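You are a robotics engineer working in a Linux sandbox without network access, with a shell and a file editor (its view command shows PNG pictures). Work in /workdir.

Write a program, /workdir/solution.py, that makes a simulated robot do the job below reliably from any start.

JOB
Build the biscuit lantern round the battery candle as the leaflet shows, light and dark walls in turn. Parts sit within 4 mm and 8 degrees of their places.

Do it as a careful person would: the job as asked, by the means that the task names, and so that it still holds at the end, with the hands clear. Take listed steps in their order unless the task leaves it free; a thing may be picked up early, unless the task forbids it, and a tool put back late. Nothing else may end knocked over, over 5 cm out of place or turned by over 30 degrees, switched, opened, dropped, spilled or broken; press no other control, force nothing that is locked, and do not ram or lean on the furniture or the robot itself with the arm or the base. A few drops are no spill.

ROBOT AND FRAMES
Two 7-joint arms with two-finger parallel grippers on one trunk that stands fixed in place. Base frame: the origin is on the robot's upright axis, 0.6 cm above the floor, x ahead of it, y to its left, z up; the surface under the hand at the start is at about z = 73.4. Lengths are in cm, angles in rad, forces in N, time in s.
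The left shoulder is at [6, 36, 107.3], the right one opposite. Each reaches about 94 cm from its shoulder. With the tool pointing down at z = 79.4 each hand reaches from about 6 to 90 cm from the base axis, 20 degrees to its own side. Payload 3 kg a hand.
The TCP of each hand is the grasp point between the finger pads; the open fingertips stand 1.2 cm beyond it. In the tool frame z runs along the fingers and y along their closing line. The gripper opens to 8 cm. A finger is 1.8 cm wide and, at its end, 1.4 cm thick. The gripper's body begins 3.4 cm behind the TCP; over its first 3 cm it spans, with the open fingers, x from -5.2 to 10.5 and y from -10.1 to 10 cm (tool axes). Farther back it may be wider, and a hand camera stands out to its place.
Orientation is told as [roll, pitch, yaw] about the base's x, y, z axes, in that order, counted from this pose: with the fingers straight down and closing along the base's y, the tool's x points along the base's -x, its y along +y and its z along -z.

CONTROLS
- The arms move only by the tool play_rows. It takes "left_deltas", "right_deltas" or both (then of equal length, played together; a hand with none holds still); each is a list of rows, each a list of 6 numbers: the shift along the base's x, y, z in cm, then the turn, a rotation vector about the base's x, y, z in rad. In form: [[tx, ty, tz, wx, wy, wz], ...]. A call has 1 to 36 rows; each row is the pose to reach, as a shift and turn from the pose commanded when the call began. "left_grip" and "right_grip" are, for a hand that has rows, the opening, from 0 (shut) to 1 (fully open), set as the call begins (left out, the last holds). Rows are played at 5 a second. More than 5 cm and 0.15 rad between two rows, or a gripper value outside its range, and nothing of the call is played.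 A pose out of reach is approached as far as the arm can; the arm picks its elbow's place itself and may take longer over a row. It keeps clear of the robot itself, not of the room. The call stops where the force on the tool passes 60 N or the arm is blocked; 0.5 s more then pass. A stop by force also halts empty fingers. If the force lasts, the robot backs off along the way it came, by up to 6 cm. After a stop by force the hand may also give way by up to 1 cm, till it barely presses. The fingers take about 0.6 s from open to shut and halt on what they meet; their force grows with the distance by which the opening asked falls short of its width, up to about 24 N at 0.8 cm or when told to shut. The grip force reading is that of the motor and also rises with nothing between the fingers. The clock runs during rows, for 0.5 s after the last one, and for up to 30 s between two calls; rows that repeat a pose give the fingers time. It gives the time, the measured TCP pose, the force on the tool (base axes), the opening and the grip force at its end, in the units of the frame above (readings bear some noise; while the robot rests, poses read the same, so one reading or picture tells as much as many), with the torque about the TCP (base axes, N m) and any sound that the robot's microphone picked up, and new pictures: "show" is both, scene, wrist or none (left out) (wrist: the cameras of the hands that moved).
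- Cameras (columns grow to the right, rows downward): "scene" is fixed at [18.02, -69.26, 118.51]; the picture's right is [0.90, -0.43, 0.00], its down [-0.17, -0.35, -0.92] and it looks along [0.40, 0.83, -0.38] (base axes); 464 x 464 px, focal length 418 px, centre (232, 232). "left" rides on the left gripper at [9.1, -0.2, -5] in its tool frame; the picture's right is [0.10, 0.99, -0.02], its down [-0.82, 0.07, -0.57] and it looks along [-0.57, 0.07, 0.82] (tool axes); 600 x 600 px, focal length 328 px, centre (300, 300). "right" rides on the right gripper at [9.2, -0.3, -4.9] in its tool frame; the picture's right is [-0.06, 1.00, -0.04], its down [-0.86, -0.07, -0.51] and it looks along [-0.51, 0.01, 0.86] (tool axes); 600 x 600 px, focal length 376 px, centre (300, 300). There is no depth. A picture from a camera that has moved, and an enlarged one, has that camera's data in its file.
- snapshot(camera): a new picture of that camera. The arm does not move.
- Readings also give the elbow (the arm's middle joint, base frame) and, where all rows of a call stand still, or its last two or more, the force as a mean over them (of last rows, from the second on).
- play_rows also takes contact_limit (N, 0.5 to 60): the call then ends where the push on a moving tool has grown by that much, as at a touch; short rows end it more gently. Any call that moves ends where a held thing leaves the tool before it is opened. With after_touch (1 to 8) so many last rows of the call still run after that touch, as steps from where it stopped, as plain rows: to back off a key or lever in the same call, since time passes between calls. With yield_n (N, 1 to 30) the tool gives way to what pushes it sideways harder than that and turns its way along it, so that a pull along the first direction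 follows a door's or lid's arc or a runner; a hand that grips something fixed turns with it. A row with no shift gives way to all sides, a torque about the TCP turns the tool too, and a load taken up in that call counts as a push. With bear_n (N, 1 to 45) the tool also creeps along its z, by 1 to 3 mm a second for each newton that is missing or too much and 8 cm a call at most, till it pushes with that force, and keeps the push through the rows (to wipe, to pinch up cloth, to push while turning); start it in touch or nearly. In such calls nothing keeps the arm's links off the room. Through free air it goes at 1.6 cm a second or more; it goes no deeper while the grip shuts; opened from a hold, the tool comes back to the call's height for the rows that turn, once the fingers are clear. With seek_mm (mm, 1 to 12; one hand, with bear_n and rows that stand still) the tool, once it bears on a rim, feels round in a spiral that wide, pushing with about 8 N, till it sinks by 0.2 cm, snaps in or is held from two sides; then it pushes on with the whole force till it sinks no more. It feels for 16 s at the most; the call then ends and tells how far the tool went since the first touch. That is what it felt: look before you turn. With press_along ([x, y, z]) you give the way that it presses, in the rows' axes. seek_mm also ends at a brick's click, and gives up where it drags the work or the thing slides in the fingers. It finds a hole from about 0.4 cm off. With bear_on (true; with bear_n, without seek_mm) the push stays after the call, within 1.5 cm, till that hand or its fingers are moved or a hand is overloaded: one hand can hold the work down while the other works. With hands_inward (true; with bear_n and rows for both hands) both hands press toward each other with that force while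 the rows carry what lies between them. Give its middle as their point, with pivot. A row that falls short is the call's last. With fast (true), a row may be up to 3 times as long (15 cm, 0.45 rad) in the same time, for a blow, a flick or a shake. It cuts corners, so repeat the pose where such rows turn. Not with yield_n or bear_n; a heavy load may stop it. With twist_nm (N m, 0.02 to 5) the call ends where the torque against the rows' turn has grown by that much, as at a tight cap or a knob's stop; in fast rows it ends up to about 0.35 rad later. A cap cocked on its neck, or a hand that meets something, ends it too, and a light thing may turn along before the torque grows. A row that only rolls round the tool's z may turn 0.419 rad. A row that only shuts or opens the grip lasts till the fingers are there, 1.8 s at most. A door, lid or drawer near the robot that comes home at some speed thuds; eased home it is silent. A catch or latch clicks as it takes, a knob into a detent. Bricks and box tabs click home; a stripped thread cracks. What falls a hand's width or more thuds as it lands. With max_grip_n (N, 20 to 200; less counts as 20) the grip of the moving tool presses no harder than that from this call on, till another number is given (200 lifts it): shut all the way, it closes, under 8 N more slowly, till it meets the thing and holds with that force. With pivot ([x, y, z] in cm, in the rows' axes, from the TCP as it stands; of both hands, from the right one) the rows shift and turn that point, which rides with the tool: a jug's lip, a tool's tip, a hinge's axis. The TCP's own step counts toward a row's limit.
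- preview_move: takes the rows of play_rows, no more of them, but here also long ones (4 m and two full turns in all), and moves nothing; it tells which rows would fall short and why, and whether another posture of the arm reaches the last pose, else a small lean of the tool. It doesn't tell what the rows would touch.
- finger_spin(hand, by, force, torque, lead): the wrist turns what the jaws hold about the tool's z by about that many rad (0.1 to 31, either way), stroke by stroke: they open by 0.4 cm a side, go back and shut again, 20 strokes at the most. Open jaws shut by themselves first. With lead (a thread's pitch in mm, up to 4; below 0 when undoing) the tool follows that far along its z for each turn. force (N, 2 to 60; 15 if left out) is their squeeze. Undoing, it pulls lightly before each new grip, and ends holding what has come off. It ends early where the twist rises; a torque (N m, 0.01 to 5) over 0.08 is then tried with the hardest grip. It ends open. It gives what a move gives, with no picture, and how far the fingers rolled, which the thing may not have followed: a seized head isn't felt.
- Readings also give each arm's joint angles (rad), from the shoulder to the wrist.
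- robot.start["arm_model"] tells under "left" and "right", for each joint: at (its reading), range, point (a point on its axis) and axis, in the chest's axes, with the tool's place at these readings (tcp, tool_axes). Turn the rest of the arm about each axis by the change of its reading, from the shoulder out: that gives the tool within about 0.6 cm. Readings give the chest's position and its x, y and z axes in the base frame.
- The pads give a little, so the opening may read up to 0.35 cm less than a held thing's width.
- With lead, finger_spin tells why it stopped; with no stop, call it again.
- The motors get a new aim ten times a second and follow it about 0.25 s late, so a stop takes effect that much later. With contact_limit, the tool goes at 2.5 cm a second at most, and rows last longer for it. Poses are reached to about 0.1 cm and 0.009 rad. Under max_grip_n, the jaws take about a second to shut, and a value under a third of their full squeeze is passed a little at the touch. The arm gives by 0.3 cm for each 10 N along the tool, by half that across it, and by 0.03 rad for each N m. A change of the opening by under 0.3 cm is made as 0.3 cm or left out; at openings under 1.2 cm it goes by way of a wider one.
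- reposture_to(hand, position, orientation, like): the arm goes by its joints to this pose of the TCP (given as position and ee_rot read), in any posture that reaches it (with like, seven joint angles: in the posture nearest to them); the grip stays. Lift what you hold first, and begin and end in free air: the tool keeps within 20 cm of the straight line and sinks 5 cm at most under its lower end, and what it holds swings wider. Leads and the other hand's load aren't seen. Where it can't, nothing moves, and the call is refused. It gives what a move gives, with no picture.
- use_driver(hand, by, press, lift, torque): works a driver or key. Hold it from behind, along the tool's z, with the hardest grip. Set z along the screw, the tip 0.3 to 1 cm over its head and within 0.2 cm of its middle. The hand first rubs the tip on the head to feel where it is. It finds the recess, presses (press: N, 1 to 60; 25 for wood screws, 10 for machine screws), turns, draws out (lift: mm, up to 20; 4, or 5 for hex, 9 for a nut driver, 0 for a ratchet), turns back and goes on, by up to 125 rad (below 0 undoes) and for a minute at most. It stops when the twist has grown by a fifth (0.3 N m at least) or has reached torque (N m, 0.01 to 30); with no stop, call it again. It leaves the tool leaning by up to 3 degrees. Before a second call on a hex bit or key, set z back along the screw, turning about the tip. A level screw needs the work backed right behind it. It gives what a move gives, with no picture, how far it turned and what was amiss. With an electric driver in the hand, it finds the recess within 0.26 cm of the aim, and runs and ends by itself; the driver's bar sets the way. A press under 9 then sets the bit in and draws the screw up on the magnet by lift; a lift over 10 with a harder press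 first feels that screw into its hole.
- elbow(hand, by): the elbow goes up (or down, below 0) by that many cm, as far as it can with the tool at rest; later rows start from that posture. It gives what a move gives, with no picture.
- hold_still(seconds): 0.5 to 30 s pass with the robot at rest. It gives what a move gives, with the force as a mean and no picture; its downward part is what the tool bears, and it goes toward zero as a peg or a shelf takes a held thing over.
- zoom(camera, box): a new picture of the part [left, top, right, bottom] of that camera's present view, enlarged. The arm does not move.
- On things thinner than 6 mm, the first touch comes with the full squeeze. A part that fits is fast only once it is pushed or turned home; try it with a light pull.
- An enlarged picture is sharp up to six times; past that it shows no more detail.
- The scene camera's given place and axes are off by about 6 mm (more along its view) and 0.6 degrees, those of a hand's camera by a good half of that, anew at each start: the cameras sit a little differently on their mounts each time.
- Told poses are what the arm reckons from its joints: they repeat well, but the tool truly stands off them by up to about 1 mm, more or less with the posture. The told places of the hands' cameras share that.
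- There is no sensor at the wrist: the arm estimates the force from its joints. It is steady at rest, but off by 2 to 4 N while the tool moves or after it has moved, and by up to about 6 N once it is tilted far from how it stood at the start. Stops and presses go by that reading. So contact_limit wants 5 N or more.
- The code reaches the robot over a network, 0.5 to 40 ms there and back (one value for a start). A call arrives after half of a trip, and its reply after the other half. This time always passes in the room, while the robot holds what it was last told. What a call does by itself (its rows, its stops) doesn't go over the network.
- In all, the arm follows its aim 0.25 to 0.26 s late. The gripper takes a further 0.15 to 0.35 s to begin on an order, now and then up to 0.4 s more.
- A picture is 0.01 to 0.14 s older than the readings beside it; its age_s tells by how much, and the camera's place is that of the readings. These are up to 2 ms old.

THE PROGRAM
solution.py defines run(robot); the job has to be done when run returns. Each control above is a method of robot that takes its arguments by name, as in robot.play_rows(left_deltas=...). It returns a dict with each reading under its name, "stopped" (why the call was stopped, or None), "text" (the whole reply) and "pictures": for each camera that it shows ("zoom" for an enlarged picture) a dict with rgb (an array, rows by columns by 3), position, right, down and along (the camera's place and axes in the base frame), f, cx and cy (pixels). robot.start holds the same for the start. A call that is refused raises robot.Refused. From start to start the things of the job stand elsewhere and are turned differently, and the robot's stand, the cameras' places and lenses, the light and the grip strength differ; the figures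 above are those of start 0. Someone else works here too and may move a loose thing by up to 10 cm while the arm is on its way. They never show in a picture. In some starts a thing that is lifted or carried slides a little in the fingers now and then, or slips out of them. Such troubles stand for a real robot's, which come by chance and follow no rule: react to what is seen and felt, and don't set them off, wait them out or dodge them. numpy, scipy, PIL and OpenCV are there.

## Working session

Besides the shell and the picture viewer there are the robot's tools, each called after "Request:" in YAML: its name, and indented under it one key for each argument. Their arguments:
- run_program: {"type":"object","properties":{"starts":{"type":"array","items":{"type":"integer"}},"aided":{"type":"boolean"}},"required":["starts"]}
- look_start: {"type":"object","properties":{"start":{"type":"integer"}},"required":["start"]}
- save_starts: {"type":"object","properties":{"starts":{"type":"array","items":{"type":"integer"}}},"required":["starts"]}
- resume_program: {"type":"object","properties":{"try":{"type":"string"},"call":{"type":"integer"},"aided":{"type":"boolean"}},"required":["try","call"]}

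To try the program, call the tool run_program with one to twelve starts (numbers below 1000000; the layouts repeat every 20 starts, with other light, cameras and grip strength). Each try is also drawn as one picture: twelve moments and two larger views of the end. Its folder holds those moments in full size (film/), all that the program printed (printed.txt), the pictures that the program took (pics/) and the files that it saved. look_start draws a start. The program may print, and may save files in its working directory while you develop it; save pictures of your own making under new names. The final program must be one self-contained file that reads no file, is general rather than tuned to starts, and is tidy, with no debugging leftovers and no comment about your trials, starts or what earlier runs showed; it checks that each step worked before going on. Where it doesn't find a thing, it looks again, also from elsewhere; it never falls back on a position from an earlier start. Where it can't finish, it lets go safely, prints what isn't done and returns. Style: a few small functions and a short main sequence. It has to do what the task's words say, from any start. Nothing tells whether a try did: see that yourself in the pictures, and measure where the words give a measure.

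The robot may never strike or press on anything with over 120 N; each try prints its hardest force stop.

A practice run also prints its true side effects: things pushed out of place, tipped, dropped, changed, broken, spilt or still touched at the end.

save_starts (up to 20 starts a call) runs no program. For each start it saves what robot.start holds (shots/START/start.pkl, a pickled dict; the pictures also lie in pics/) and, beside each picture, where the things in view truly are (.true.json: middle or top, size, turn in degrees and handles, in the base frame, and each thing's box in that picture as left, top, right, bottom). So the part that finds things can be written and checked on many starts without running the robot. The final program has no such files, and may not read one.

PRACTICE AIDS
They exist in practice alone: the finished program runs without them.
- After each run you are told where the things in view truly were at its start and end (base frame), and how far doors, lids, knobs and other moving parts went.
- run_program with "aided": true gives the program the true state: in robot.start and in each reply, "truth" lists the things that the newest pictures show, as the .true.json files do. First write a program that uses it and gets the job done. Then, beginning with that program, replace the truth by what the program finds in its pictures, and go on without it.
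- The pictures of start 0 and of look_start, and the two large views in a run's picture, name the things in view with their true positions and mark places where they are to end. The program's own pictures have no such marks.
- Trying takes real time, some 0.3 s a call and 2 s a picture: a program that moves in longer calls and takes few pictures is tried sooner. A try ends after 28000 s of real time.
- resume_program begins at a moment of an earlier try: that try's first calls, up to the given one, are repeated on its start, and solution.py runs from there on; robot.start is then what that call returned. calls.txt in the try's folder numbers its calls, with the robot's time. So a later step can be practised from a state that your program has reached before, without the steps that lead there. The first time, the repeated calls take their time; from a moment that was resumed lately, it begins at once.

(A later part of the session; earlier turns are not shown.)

Request:
run_program:
  starts: [202,204,205,206,208,209,215,217]

```text
start 202: the program ran to its end; ended at 806 s after 573 calls; force stops 0; side effects: none; picture: runs/016_start202/film.png
truly, at the start (base frame, cm): battery candle middle [50.8, -0.6, 76.8], turned -138.0 degrees; star wall middle [67.8, 16.3, 79.5], turned -98.0 degrees; arch wall middle [62.4, 23.8, 79.5], turned 86.0 degrees; star wall middle [61.7, 15.1, 79.5], turned 86.0 degrees; arch wall middle [54.4, 24.4, 79.5], turned -94.0 degrees; star wall middle [52.1, 14.9, 79.5], turned 91.0 degrees; arch wall middle [68.4, 24.8, 79.5], turned 85.0 degrees; lantern roof middle [67.4, -24.7, 78.4], turned 53.0 degrees; large ring biscuit middle [50.8, -19.3, 75.7], turned 56.0 degrees; small ring biscuit middle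 [44.5, -11.4, 75.7], turned -120.0 degrees; meringue dome middle [45.8, 18.6, 76.2], turned 38.0 degrees; crescent topper middle [46.7, -28.3, 78.1], turned -103.0 degrees; folded teal t-shirt middle [66.1, 47.8, 76.8], turned -93.0 degrees; folded teal t-shirt middle [66.7, 47.0, 74.8], turned -96.0 degrees; lantern base middle [63.1, -1.2, 76.6], turned -94.0 degrees; wooden parts board middle [61.1, -1.1, 75.2], turned -94.0 degrees
truly, at the end (base frame, cm): star wall middle [58.3, -1.0, 81.4], turned -94.0 degrees; arch wall middle [67.9, -1.6, 81.4], turned 87.0 degrees; star wall middle [65.2, -5.6, 81.4], turned -153.0 degrees; arch wall middle [60.4, -5.3, 81.4], turned -33.0 degrees; star wall middle [65.8, 2.7, 81.4], turned 147.0 degrees; arch wall middle [61.0, 3.1, 81.4], turned -153.0 degrees; lantern roof middle [62.9, -1.3, 88.3], turned 86.0 degrees; large ring biscuit middle [63.0, -1.3, 87.1], turned 68.0 degrees; small ring biscuit middle [62.9, -1.4, 88.4], turned -134.0 degrees; meringue dome middle [62.9, -1.4, 90.1], turned 53.0 degrees; crescent topper middle [62.9, -1.3, 92.3], turned -94.0 degrees; cookie pack middle [42.7, -50.1, 76.4], turned 67.0 degrees; cookie pack middle [45.6, -39.1, 75.5], turned -69.0 degrees; cookie pack middle [60.7, -49.7, 75.5], turned -106.0 degrees; brown carton left bottom flap middle [44.0, -63.5, 74.9], turned to 0.0 degrees (shut 90.0, open 0.0); folded teal t-shirt middle [66.1, 47.8, 76.8], turned -93.0 degrees
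truly, parts that move: brown carton left bottom flap turns from 90 (shut) to 0 (open) degrees: 0 at the start, 0 to 0 on the way, 0 at the end
The lantern is built.

start 204: the program ran to its end; ended at 1054 s after 747 calls; force stops 0; side effects: none; picture: runs/016_start204/film.png
truly, at the start (base frame, cm): battery candle middle [59.8, 13.4, 76.2], turned -151.0 degrees; star wall middle [54.8, 15.5, 78.6], turned -109.0 degrees; arch wall middle [64.2, 15.4, 78.6], turned -95.0 degrees; star wall middle [62.4, 22.9, 78.6], turned -110.0 degrees; arch wall middle [55.6, 25.5, 78.6], turned -92.0 degrees; star wall middle [72.3, 22.9, 78.6], turned 85.0 degrees; arch wall middle [69.1, 14.7, 78.6], turned 79.0 degrees; lantern roof middle [71.9, -20.4, 77.6], turned 151.0 degrees; large ring biscuit middle [49.9, -30.2, 74.1], turned -81.0 degrees; small ring biscuit middle [46.9, -16.9, 75.2], turned -74.0 degrees; meringue dome middle [50.3, 11.9, 75.6], turned -101.0 degrees; crescent topper middle [50.6, -20.3, 77.4], turned -174.0 degrees; lantern base middle [65.3, 0.3, 76.0], turned -95.0 degrees; wooden parts board middle [63.4, 0.4, 74.7], turned -95.0 degrees; folded teal t-shirt middle [69.1, 49.2, 76.4], turned -94.0 degrees; folded teal t-shirt middle [69.6, 48.4, 74.4], turned -96.0 degrees
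truly, at the end (base frame, cm): battery candle middle [65.4, 0.2, 77.9], turned -179.0 degrees; star wall middle [60.9, 0.5, 80.4], turned -95.0 degrees; arch wall middle [63.4, 4.2, 80.4], turned 25.0 degrees; star wall middle [67.8, 3.9, 80.4], turned 145.0 degrees; arch wall middle [62.7, -3.5, 80.4], turned -35.0 degrees; star wall middle [67.2, -3.8, 80.4], turned -155.0 degrees; arch wall middle [69.8, -0.2, 80.4], turned 85.0 degrees; lantern roof middle [65.3, 0.2, 86.9], turned 145.0 degrees; large ring biscuit middle [65.3, 0.2, 85.7], turned -143.0 degrees; small ring biscuit middle [65.2, 0.2, 86.9], turned -165.0 degrees; meringue dome middle [65.3, 0.2, 88.6], turned -72.0 degrees; crescent topper middle [65.3, 0.3, 90.5], turned -95.0 degrees; cookie pack middle [46.8, -47.4, 76.3], turned 87.0 degrees; cookie pack middle [53.6, -38.9, 75.4], turned -99.0 degrees; cookie pack middle [58.8, -48.4, 75.4], turned -97.0 degrees; brown carton left bottom flap middle [45.6, -61.8, 74.5], turned to 0.0 degrees (shut 90.0, open 0.0)
truly, parts that move: brown carton left wall turns from 90 (shut) to 0 (open) degrees: 2 at the start, 2 to 2 on the way, 2 at the end; brown carton left bottom flap turns from 90 (shut) to 0 (open) degrees: 0 at the start, 0 to 0 on the way, 0 at the end
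Trouble: the right arm stopped: stopped in row 1 (right hand): the held thing left the tool; the commanded pose is now the measured one
Trouble: the right arm stopped: stopped in row 1 (right hand): the held thing left the tool; the commanded pose is now the measured one
The lantern is built.

start 205: the program ran to its end; ended at 738 s after 489 calls; force stops 1, the hardest at 60 N; side effects: order cocoa broken; picture: runs/016_start205/film.png
truly, at the start (base frame, cm): battery candle middle [45.9, -0.1, 75.5], turned -83.0 degrees; star wall middle [55.4, 23.2, 78.7], turned 104.0 degrees; arch wall middle [63.2, 24.6, 78.7], turned 100.0 degrees; star wall middle [72.5, 15.4, 78.7], turned -93.0 degrees; arch wall middle [63.2, 14.6, 78.7], turned 103.0 degrees; star wall middle [74.3, 23.4, 78.7], turned 89.0 degrees; arch wall middle [57.2, 16.3, 78.7], turned -93.0 degrees; lantern roof middle [71.3, -18.3, 77.7], turned -86.0 degrees; large ring biscuit middle [55.6, -29.3, 75.0], turned 58.0 degrees; small ring biscuit middle [47.2, -11.6, 75.1], turned 99.0 degrees; meringue dome middle [50.8, 26.3, 75.6], turned -88.0 degrees; crescent topper middle [49.3, -25.9, 77.4], turned 60.0 degrees; lantern base middle [66.4, 0.3, 75.9], turned -93.0 degrees; wooden parts board middle [64.4, 0.4, 74.6], turned -93.0 degrees; cookie pack middle [55.7, -37.5, 78.0], turned -99.0 degrees; cookie pack middle [71.6, -38.9, 75.1], turned -123.0 degrees
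truly, at the end (base frame, cm): battery candle middle [66.4, 0.3, 78.0], turned -141.0 degrees; star wall middle [68.8, 4.1, 80.5], turned 147.0 degrees; arch wall middle [63.8, -3.6, 80.5], turned 146.0 degrees; star wall middle [61.7, 0.6, 80.5], turned -93.0 degrees; arch wall middle [64.2, 4.4, 80.5], turned -153.0 degrees; star wall middle [68.5, -3.8, 80.5], turned -153.0 degrees; arch wall middle [71.0, 0.0, 80.5], turned -93.0 degrees; lantern roof middle [66.3, 0.2, 87.2], turned -94.0 degrees; large ring biscuit middle [61.4, -34.0, 74.0], turned 72.0 degrees; small ring biscuit middle [47.2, -11.6, 75.1], turned 99.0 degrees; meringue dome middle [50.8, 26.3, 75.6], turned -88.0 degrees; crescent topper middle [49.3, -25.9, 77.4], turned 60.0 degrees; cookie pack middle [55.3, -37.5, 77.7], turned -100.0 degrees; cookie pack middle [48.0, -48.9, 75.1], turned -86.0 degrees; cookie pack middle [61.1, -48.5, 75.1], turned -95.0 degrees; brown carton left bottom flap middle [48.3, -62.3, 74.4], turned to 0.0 degrees (shut 90.0, open 0.0)
truly, parts that move: brown carton left wall turns from 90 (shut) to 0 (open) degrees: 2 at the start, 2 to 2 on the way, 2 at the end; brown carton left bottom flap turns from 90 (shut) to 0 (open) degrees: 0 at the start, 0 to 0 on the way, 0 at the end
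Trouble: the large ring has moved
Trouble: the right arm stopped: stopped in row 7 (right hand): the force on the tool passed its limit at 60 N (the readings are from after the stop); the commanded pose is now the measured one
Trouble: the right arm stopped: it fell short
Not done: large ring, small ring, dome, crescent (the right arm stopped: it fell short)

start 206: the program ran to its end; ended at 1044 s after 788 calls; force stops 0; side effects: none; picture: runs/016_start206/film.png
truly, at the start (base frame, cm): battery candle middle [82.7, -4.1, 77.6], turned 45.0 degrees; star wall middle [65.1, 9.9, 80.1], turned 93.0 degrees; arch wall middle [57.1, 20.0, 80.1], turned 85.0 degrees; star wall middle [74.3, 12.7, 80.1], turned -89.0 degrees; arch wall middle [57.1, 12.3, 80.1], turned 96.0 degrees; star wall middle [71.8, 20.5, 80.1], turned 92.0 degrees; arch wall middle [66.5, 20.8, 80.1], turned -89.0 degrees; lantern roof middle [77.5, -29.3, 79.0], turned 10.0 degrees; large ring biscuit middle [84.4, -14.7, 76.5], turned -75.0 degrees; small ring biscuit middle [50.8, -25.0, 76.2], turned 101.0 degrees; meringue dome middle [72.5, -17.4, 77.0], turned -114.0 degrees; crescent topper middle [54.3, -29.2, 78.8], turned 87.0 degrees; folded teal t-shirt middle [67.8, 46.2, 77.7], turned -87.0 degrees; folded teal t-shirt middle [68.4, 45.5, 75.7], turned -90.0 degrees; cookie pack middle [61.6, -41.5, 76.5], turned -101.0 degrees; lantern base middle [69.5, -2.8, 77.3], turned -89.0 degrees
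truly, at the end (base frame, cm): battery candle middle [69.5, -2.9, 79.4], turned 61.0 degrees; star wall middle [71.9, -6.8, 81.9], turned -148.0 degrees; arch wall middle [74.0, -2.8, 81.9], turned 91.0 degrees; star wall middle [64.9, -3.0, 81.9], turned -88.0 degrees; arch wall middle [67.1, 0.9, 81.9], turned -149.0 degrees; star wall middle [71.8, 1.4, 81.9], turned 152.0 degrees; arch wall middle [67.3, -7.0, 81.9], turned -28.0 degrees; lantern roof middle [69.4, -2.9, 88.5], turned -28.0 degrees; large ring biscuit middle [69.5, -2.9, 87.3], turned -60.0 degrees; small ring biscuit middle [69.4, -2.9, 88.6], turned 134.0 degrees; meringue dome middle [69.4, -2.9, 90.2], turned -174.0 degrees; crescent topper middle [69.4, -2.9, 92.3], turned -88.0 degrees; cookie pack middle [55.0, -53.3, 76.5], turned -85.0 degrees; cookie pack middle [61.6, -41.5, 76.5], turned -101.0 degrees; folded teal t-shirt middle [67.8, 46.2, 77.7], turned -87.0 degrees; cookie pack middle [67.3, -52.1, 77.6], turned 153.0 degrees
Trouble: the right arm stopped: stopped in row 1 (right hand): the held thing left the tool; the commanded pose is now the measured one
The lantern is built.

start 208: the program ran to its end; ended at 972 s after 647 calls; force stops 0; side effects: none; picture: runs/016_start208/film.png
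truly, at the start (base frame, cm): battery candle middle [85.4, 26.1, 77.0], turned 62.0 degrees; star wall middle [61.4, 33.4, 79.6], turned -105.0 degrees; arch wall middle [69.9, 29.3, 79.6], turned -81.0 degrees; star wall middle [72.7, 40.3, 79.6], turned -84.0 degrees; arch wall middle [77.0, 33.1, 79.6], turned 81.0 degrees; star wall middle [79.0, 40.3, 79.6], turned 91.0 degrees; arch wall middle [65.2, 39.7, 79.6], turned -86.0 degrees; lantern roof middle [76.3, -3.0, 78.5], turned 146.0 degrees; large ring biscuit middle [55.7, 29.5, 76.0], turned -175.0 degrees; small ring biscuit middle [64.0, -9.5, 76.0], turned 118.0 degrees; meringue dome middle [59.3, 39.3, 76.4], turned 84.0 degrees; crescent topper middle [60.4, -7.4, 78.3], turned 90.0 degrees; cookie pack middle [65.0, -21.6, 76.0], turned -87.0 degrees; lantern base middle [74.1, 16.0, 76.8], turned -89.0 degrees; wooden parts board middle [72.2, 16.0, 75.4], turned -89.0 degrees; cookie pack middle [59.4, -34.6, 76.0], turned -90.0 degrees
truly, at the end (base frame, cm): battery candle middle [74.1, 16.0, 78.9], turned 59.0 degrees; star wall middle [69.4, 15.9, 81.4], turned 91.0 degrees; arch wall middle [78.7, 16.1, 81.4], turned -90.0 degrees; star wall middle [76.3, 20.0, 81.4], turned -29.0 degrees; arch wall middle [71.7, 20.0, 81.4], turned 31.0 degrees; star wall middle [76.4, 11.9, 81.4], turned 31.0 degrees; arch wall middle [71.8, 11.8, 81.4], turned -29.0 degrees; lantern roof middle [74.0, 15.8, 88.2], turned 151.0 degrees; large ring biscuit middle [74.0, 15.8, 87.0], turned -179.0 degrees; small ring biscuit middle [74.1, 15.8, 88.3], turned 131.0 degrees; meringue dome middle [73.9, 15.8, 90.0], turned 41.0 degrees; crescent topper middle [74.0, 15.8, 92.0], turned 91.0 degrees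; cookie pack middle [59.4, -34.6, 76.0], turned -90.0 degrees; brown carton left bottom flap middle [61.0, -47.8, 75.2], turned to 0.0 degrees (shut 90.0, open 0.0); brown carton front bottom flap middle [60.7, -51.3, 74.5], turned to 0.0 degrees (shut 90.0, open 0.0); brown carton left wall middle [69.5, -47.6, 75.2], turned to 2.0 degrees (shut 90.0, open 0.0)
truly, parts that move: brown carton left bottom flap turns from 90 (shut) to 0 (open) degrees: 0 at the start, 0 to 0 on the way, 0 at the end; brown carton left wall turns from 90 (shut) to 0 (open) degrees: 2 at the start, 2 to 2 on the way, 2 at the end; brown carton back bottom flap turns from 90 (shut) to 0 (open) degrees: 0 at the start, 0 to 0 on the way, 0 at the end; brown carton front bottom flap turns from 90 (shut) to 0 (open) degrees: 0 at the start, 0 to 0 on the way, 0 at the end
Trouble: the left arm stopped: stopped in row 1 (left hand): the held thing left the tool; the commanded pose is now the measured one
The lantern is built.

start 209: the program ran to its end; ended at 1068 s after 698 calls; force stops 0; side effects: lantern roof broken; picture: runs/016_start209/film.png
truly, at the start (base frame, cm): battery candle middle [79.3, 9.7, 77.3], turned 106.0 degrees; star wall middle [64.1, 28.4, 79.8], turned 74.0 degrees; arch wall middle [55.9, 28.5, 79.8], turned 66.0 degrees; star wall middle [62.5, 18.6, 79.8], turned 95.0 degrees; arch wall middle [56.9, 18.6, 79.8], turned 84.0 degrees; star wall middle [70.4, 26.0, 79.8], turned 77.0 degrees; arch wall middle [70.0, 17.1, 79.8], turned 93.0 degrees; lantern roof middle [69.7, -20.5, 78.8], turned -104.0 degrees; large ring biscuit middle [49.7, 10.3, 76.3], turned 169.0 degrees; small ring biscuit middle [45.4, -9.7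, 76.3], turned -138.0 degrees; meringue dome middle [80.5, 1.0, 76.3], turned 91.0 degrees; crescent topper middle [47.6, -22.3, 78.5], turned -102.0 degrees; cookie pack middle [65.6, -36.4, 78.9], turned -89.0 degrees; folded teal t-shirt middle [69.9, 51.3, 77.5], turned -95.0 degrees; cookie pack middle [46.2, -34.5, 76.4], turned -106.0 degrees; folded teal t-shirt middle [70.5, 50.5, 75.5], turned -98.0 degrees
truly, at the end (base frame, cm): battery candle middle [65.1, 2.4, 79.1], turned 42.0 degrees; star wall middle [67.8, 6.0, 81.6], turned -36.0 degrees; arch wall middle [62.3, -1.5, 81.6], turned -36.0 degrees; star wall middle [60.6, 2.8, 81.6], turned 84.0 degrees; arch wall middle [63.2, 6.8, 81.6], turned -156.0 degrees; star wall middle [67.0, -1.7, 81.6], turned 24.0 degrees; arch wall middle [69.9, 1.8, 81.5], turned 84.0 degrees; lantern roof middle [65.2, 2.3, 87.9], turned -95.0 degrees; large ring biscuit middle [65.2, 2.3, 86.9], turned 158.0 degrees; small ring biscuit middle [65.2, 2.3, 88.1], turned -137.0 degrees; meringue dome middle [80.5, 1.0, 76.3], turned 91.0 degrees; crescent topper middle [47.6, -22.3, 78.5], turned -102.0 degrees; cookie pack middle [45.3, -43.2, 76.4], turned -104.0 degrees; cookie pack middle [46.2, -34.5, 76.4], turned -106.0 degrees; cookie pack middle [56.8, -47.7, 76.4], turned -93.0 degrees; brown carton left bottom flap middle [43.9, -59.1, 75.6], turned to 0.0 degrees (shut 90.0, open 0.0)
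truly, parts that move: brown carton left wall turns from 90 (shut) to 0 (open) degrees: 2 at the start, 2 to 2 on the way, 2 at the end; brown carton left bottom flap turns from 90 (shut) to 0 (open) degrees: 0 at the start, 0 to 0 on the way, 0 at the end
Trouble: no dome was found
Trouble: the left arm stopped: stopped in row 8 (left hand): the arm was blocked (forearm on something outside); the commanded pose is now the measured one
Trouble: the left arm stopped: stopped in row 8 (left hand): the arm was blocked (forearm on something outside); the commanded pose is now the measured one
Trouble: the left arm stopped: stopped in row 9 (left hand): the arm was blocked (forearm on something outside); the commanded pose is now the measured one
Trouble: the left arm stopped: stopped in row 9 (left hand): the arm was blocked (forearm on something outside); the commanded pose is now the measured one
Trouble: the left arm stopped: stopped in row 9 (left hand): the arm was blocked (forearm on something outside); the commanded pose is now the measured one
Not done: dome, crescent (the left arm stopped: it fell short)

start 215: the program ran to its end; ended at 1343 s after 1022 calls; force stops 0; side effects: none; picture: runs/016_start215/film.png
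truly, at the start (base frame, cm): battery candle middle [63.7, 20.0, 76.2], turned 76.0 degrees; star wall middle [75.0, 12.4, 78.8], turned -92.0 degrees; arch wall middle [68.9, 20.5, 78.8], turned 80.0 degrees; star wall middle [65.5, 10.8, 78.8], turned 93.0 degrees; arch wall middle [59.6, 21.6, 78.8], turned 88.0 degrees; star wall middle [74.0, 21.6, 78.8], turned 89.0 degrees; arch wall middle [56.9, 14.4, 78.8], turned -82.0 degrees; lantern roof middle [74.1, -19.8, 77.8], turned -170.0 degrees; large ring biscuit middle [54.5, 2.8, 75.2], turned 9.0 degrees; small ring biscuit middle [55.4, -13.6, 75.2], turned -146.0 degrees; meringue dome middle [47.7, -20.7, 75.0], turned -166.0 degrees; crescent topper middle [53.2, -30.3, 77.5], turned -47.0 degrees; folded teal t-shirt middle [70.3, 45.8, 76.3], turned -91.0 degrees; folded teal t-shirt middle [70.9, 45.1, 74.3], turned -93.0 degrees; cookie pack middle [56.9, -41.0, 75.9], turned 47.0 degrees; lantern base middle [69.1, -3.2, 76.0], turned -92.0 degrees
truly, at the end (base frame, cm): 
Trouble: the roof has moved
Trouble: the grip on the crescent failed
Trouble: the right arm stopped: it fell short
Not done: crescent (the right arm stopped: it fell short)

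start 217: the program ran to its end; ended at 1540 s after 994 calls; force stops 0; side effects: none; picture: runs/016_start217/film.png
truly, at the start (base frame, cm): battery candle middle [58.8, 11.3, 77.9], turned 25.0 degrees; star wall middle [67.2, 11.6, 80.5], turned -95.0 degrees; arch wall middle [73.9, 20.6, 80.5], turned 72.0 degrees; star wall middle [84.4, 7.9, 80.5], turned 72.0 degrees; arch wall middle [75.1, 10.8, 80.5], turned 85.0 degrees; star wall middle [82.0, 20.0, 80.5], turned 94.0 degrees; arch wall middle [69.6, 19.2, 80.5], turned -110.0 degrees; lantern roof middle [82.8, -22.5, 79.4], turned -36.0 degrees; large ring biscuit middle [87.1, -12.7, 76.8], turned -156.0 degrees; small ring biscuit middle [71.6, -24.8, 76.8], turned 12.0 degrees; meringue dome middle [71.8, 7.2, 77.2], turned -44.0 degrees; crescent topper middle [60.5, -29.2, 79.1], turned -31.0 degrees; wooden parts board middle [74.1, -5.3, 76.2], turned -95.0 degrees; lantern base middle [76.1, -5.5, 77.6], turned -95.0 degrees; cookie pack middle [61.0, -43.7, 76.8], turned -82.0 degrees; folded teal t-shirt middle [80.1, 43.4, 77.9], turned -94.0 degrees
truly, at the end (base frame, cm): battery candle middle [76.0, -5.3, 79.8], turned 9.0 degrees; star wall middle [78.0, -9.7, 82.4], turned -156.0 degrees; arch wall middle [80.8, -5.8, 82.4], turned 84.0 degrees; star wall middle [78.8, -1.4, 82.4], turned 144.0 degrees; arch wall middle [74.1, -1.0, 82.4], turned -157.0 degrees; star wall middle [71.3, -4.9, 82.4], turned 84.0 degrees; arch wall middle [73.2, -9.2, 82.4], turned 144.0 degrees; lantern roof middle [62.9, -16.8, 79.4], turned -35.0 degrees; large ring biscuit middle [87.1, -12.7, 76.8], turned -156.0 degrees; small ring biscuit middle [71.6,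 -24.8, 76.8], turned 12.0 degrees; meringue dome middle [71.8, 7.2, 77.2], turned -44.0 degrees; crescent topper middle [60.5, -29.2, 79.1], turned -31.0 degrees; cookie pack middle [57.1, -52.9, 76.8], turned -92.0 degrees; cookie pack middle [61.0, -43.7, 76.8], turned -82.0 degrees; brown carton left bottom flap middle [55.8, -67.3, 76.0], turned to 0.0 degrees (shut 90.0, open 0.0); cookie pack middle [69.0, -54.0, 76.8], turned -97.0 degrees
truly, parts that move: brown carton left bottom flap turns from 90 (shut) to 0 (open) degrees: 0 at the start, 0 to 0 on the way, 0 at the end
Trouble: the grip on the star wall failed
Trouble: the star wall cannot be gripped where it is
Trouble: the right arm stopped: stopped in row 1 (right hand): the held thing left the tool; the commanded pose is now the measured one
Trouble: the right arm stopped: stopped in row 1 (right hand): the held thing left the tool; the commanded pose is now the measured one
Trouble: the right arm stopped: stopped in row 1 (right hand): the held thing left the tool; the commanded pose is now the measured one
Trouble: the right arm stopped: stopped in row 1 (right hand): the held thing left the tool; the commanded pose is now the measured one
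Trouble: the right arm stopped: stopped in row 1 (right hand): the held thing left the tool; the commanded pose is now the measured one
Trouble: the right arm stopped: stopped in row 1 (right hand): the held thing left the tool; the commanded pose is now the measured one
Trouble: the right arm stopped: stopped in row 1 (right hand): the held thing left the tool; the commanded pose is now the measured one
Trouble: the right arm stopped: stopped in row 1 (right hand): the held thing left the tool; the commanded pose is now the measured one
Not done: roof, large ring, small ring, dome, crescent (the right arm stopped: stopped in row 1 (right hand): the held thing left the tool; the commanded pose is now the measured one)
```

```bash
cd /workdir && wc -l src/*.py dev/*.py && ls runs | tail -20
```

```text
  128 src/a_geometry.py
   77 src/b_parts.py
   97 src/c_vision.py
   85 src/d_find.py
  190 src/e_arm.py
   81 src/f_setup.py
  118 src/g_bench.py
   96 src/h_plan.py
  179 src/i_job.py
   55 dev/collect.py
   30 dev/exp1.py
   24 dev/exp2.py
   28 dev/exp3.py
   14 dev/exp4.py
   27 dev/exp5.py
   38 dev/exp6.py
   70 dev/log.py
 1337 total
011_start201
011_start203
012_start201
013_start200
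013_start201
014_start200
014_start201
014_start207
015_start200
015_start201
015_start203
015_start207
016_start202
016_start204
016_start205
016_start206
016_start208
016_start209
016_start215
016_start217
```

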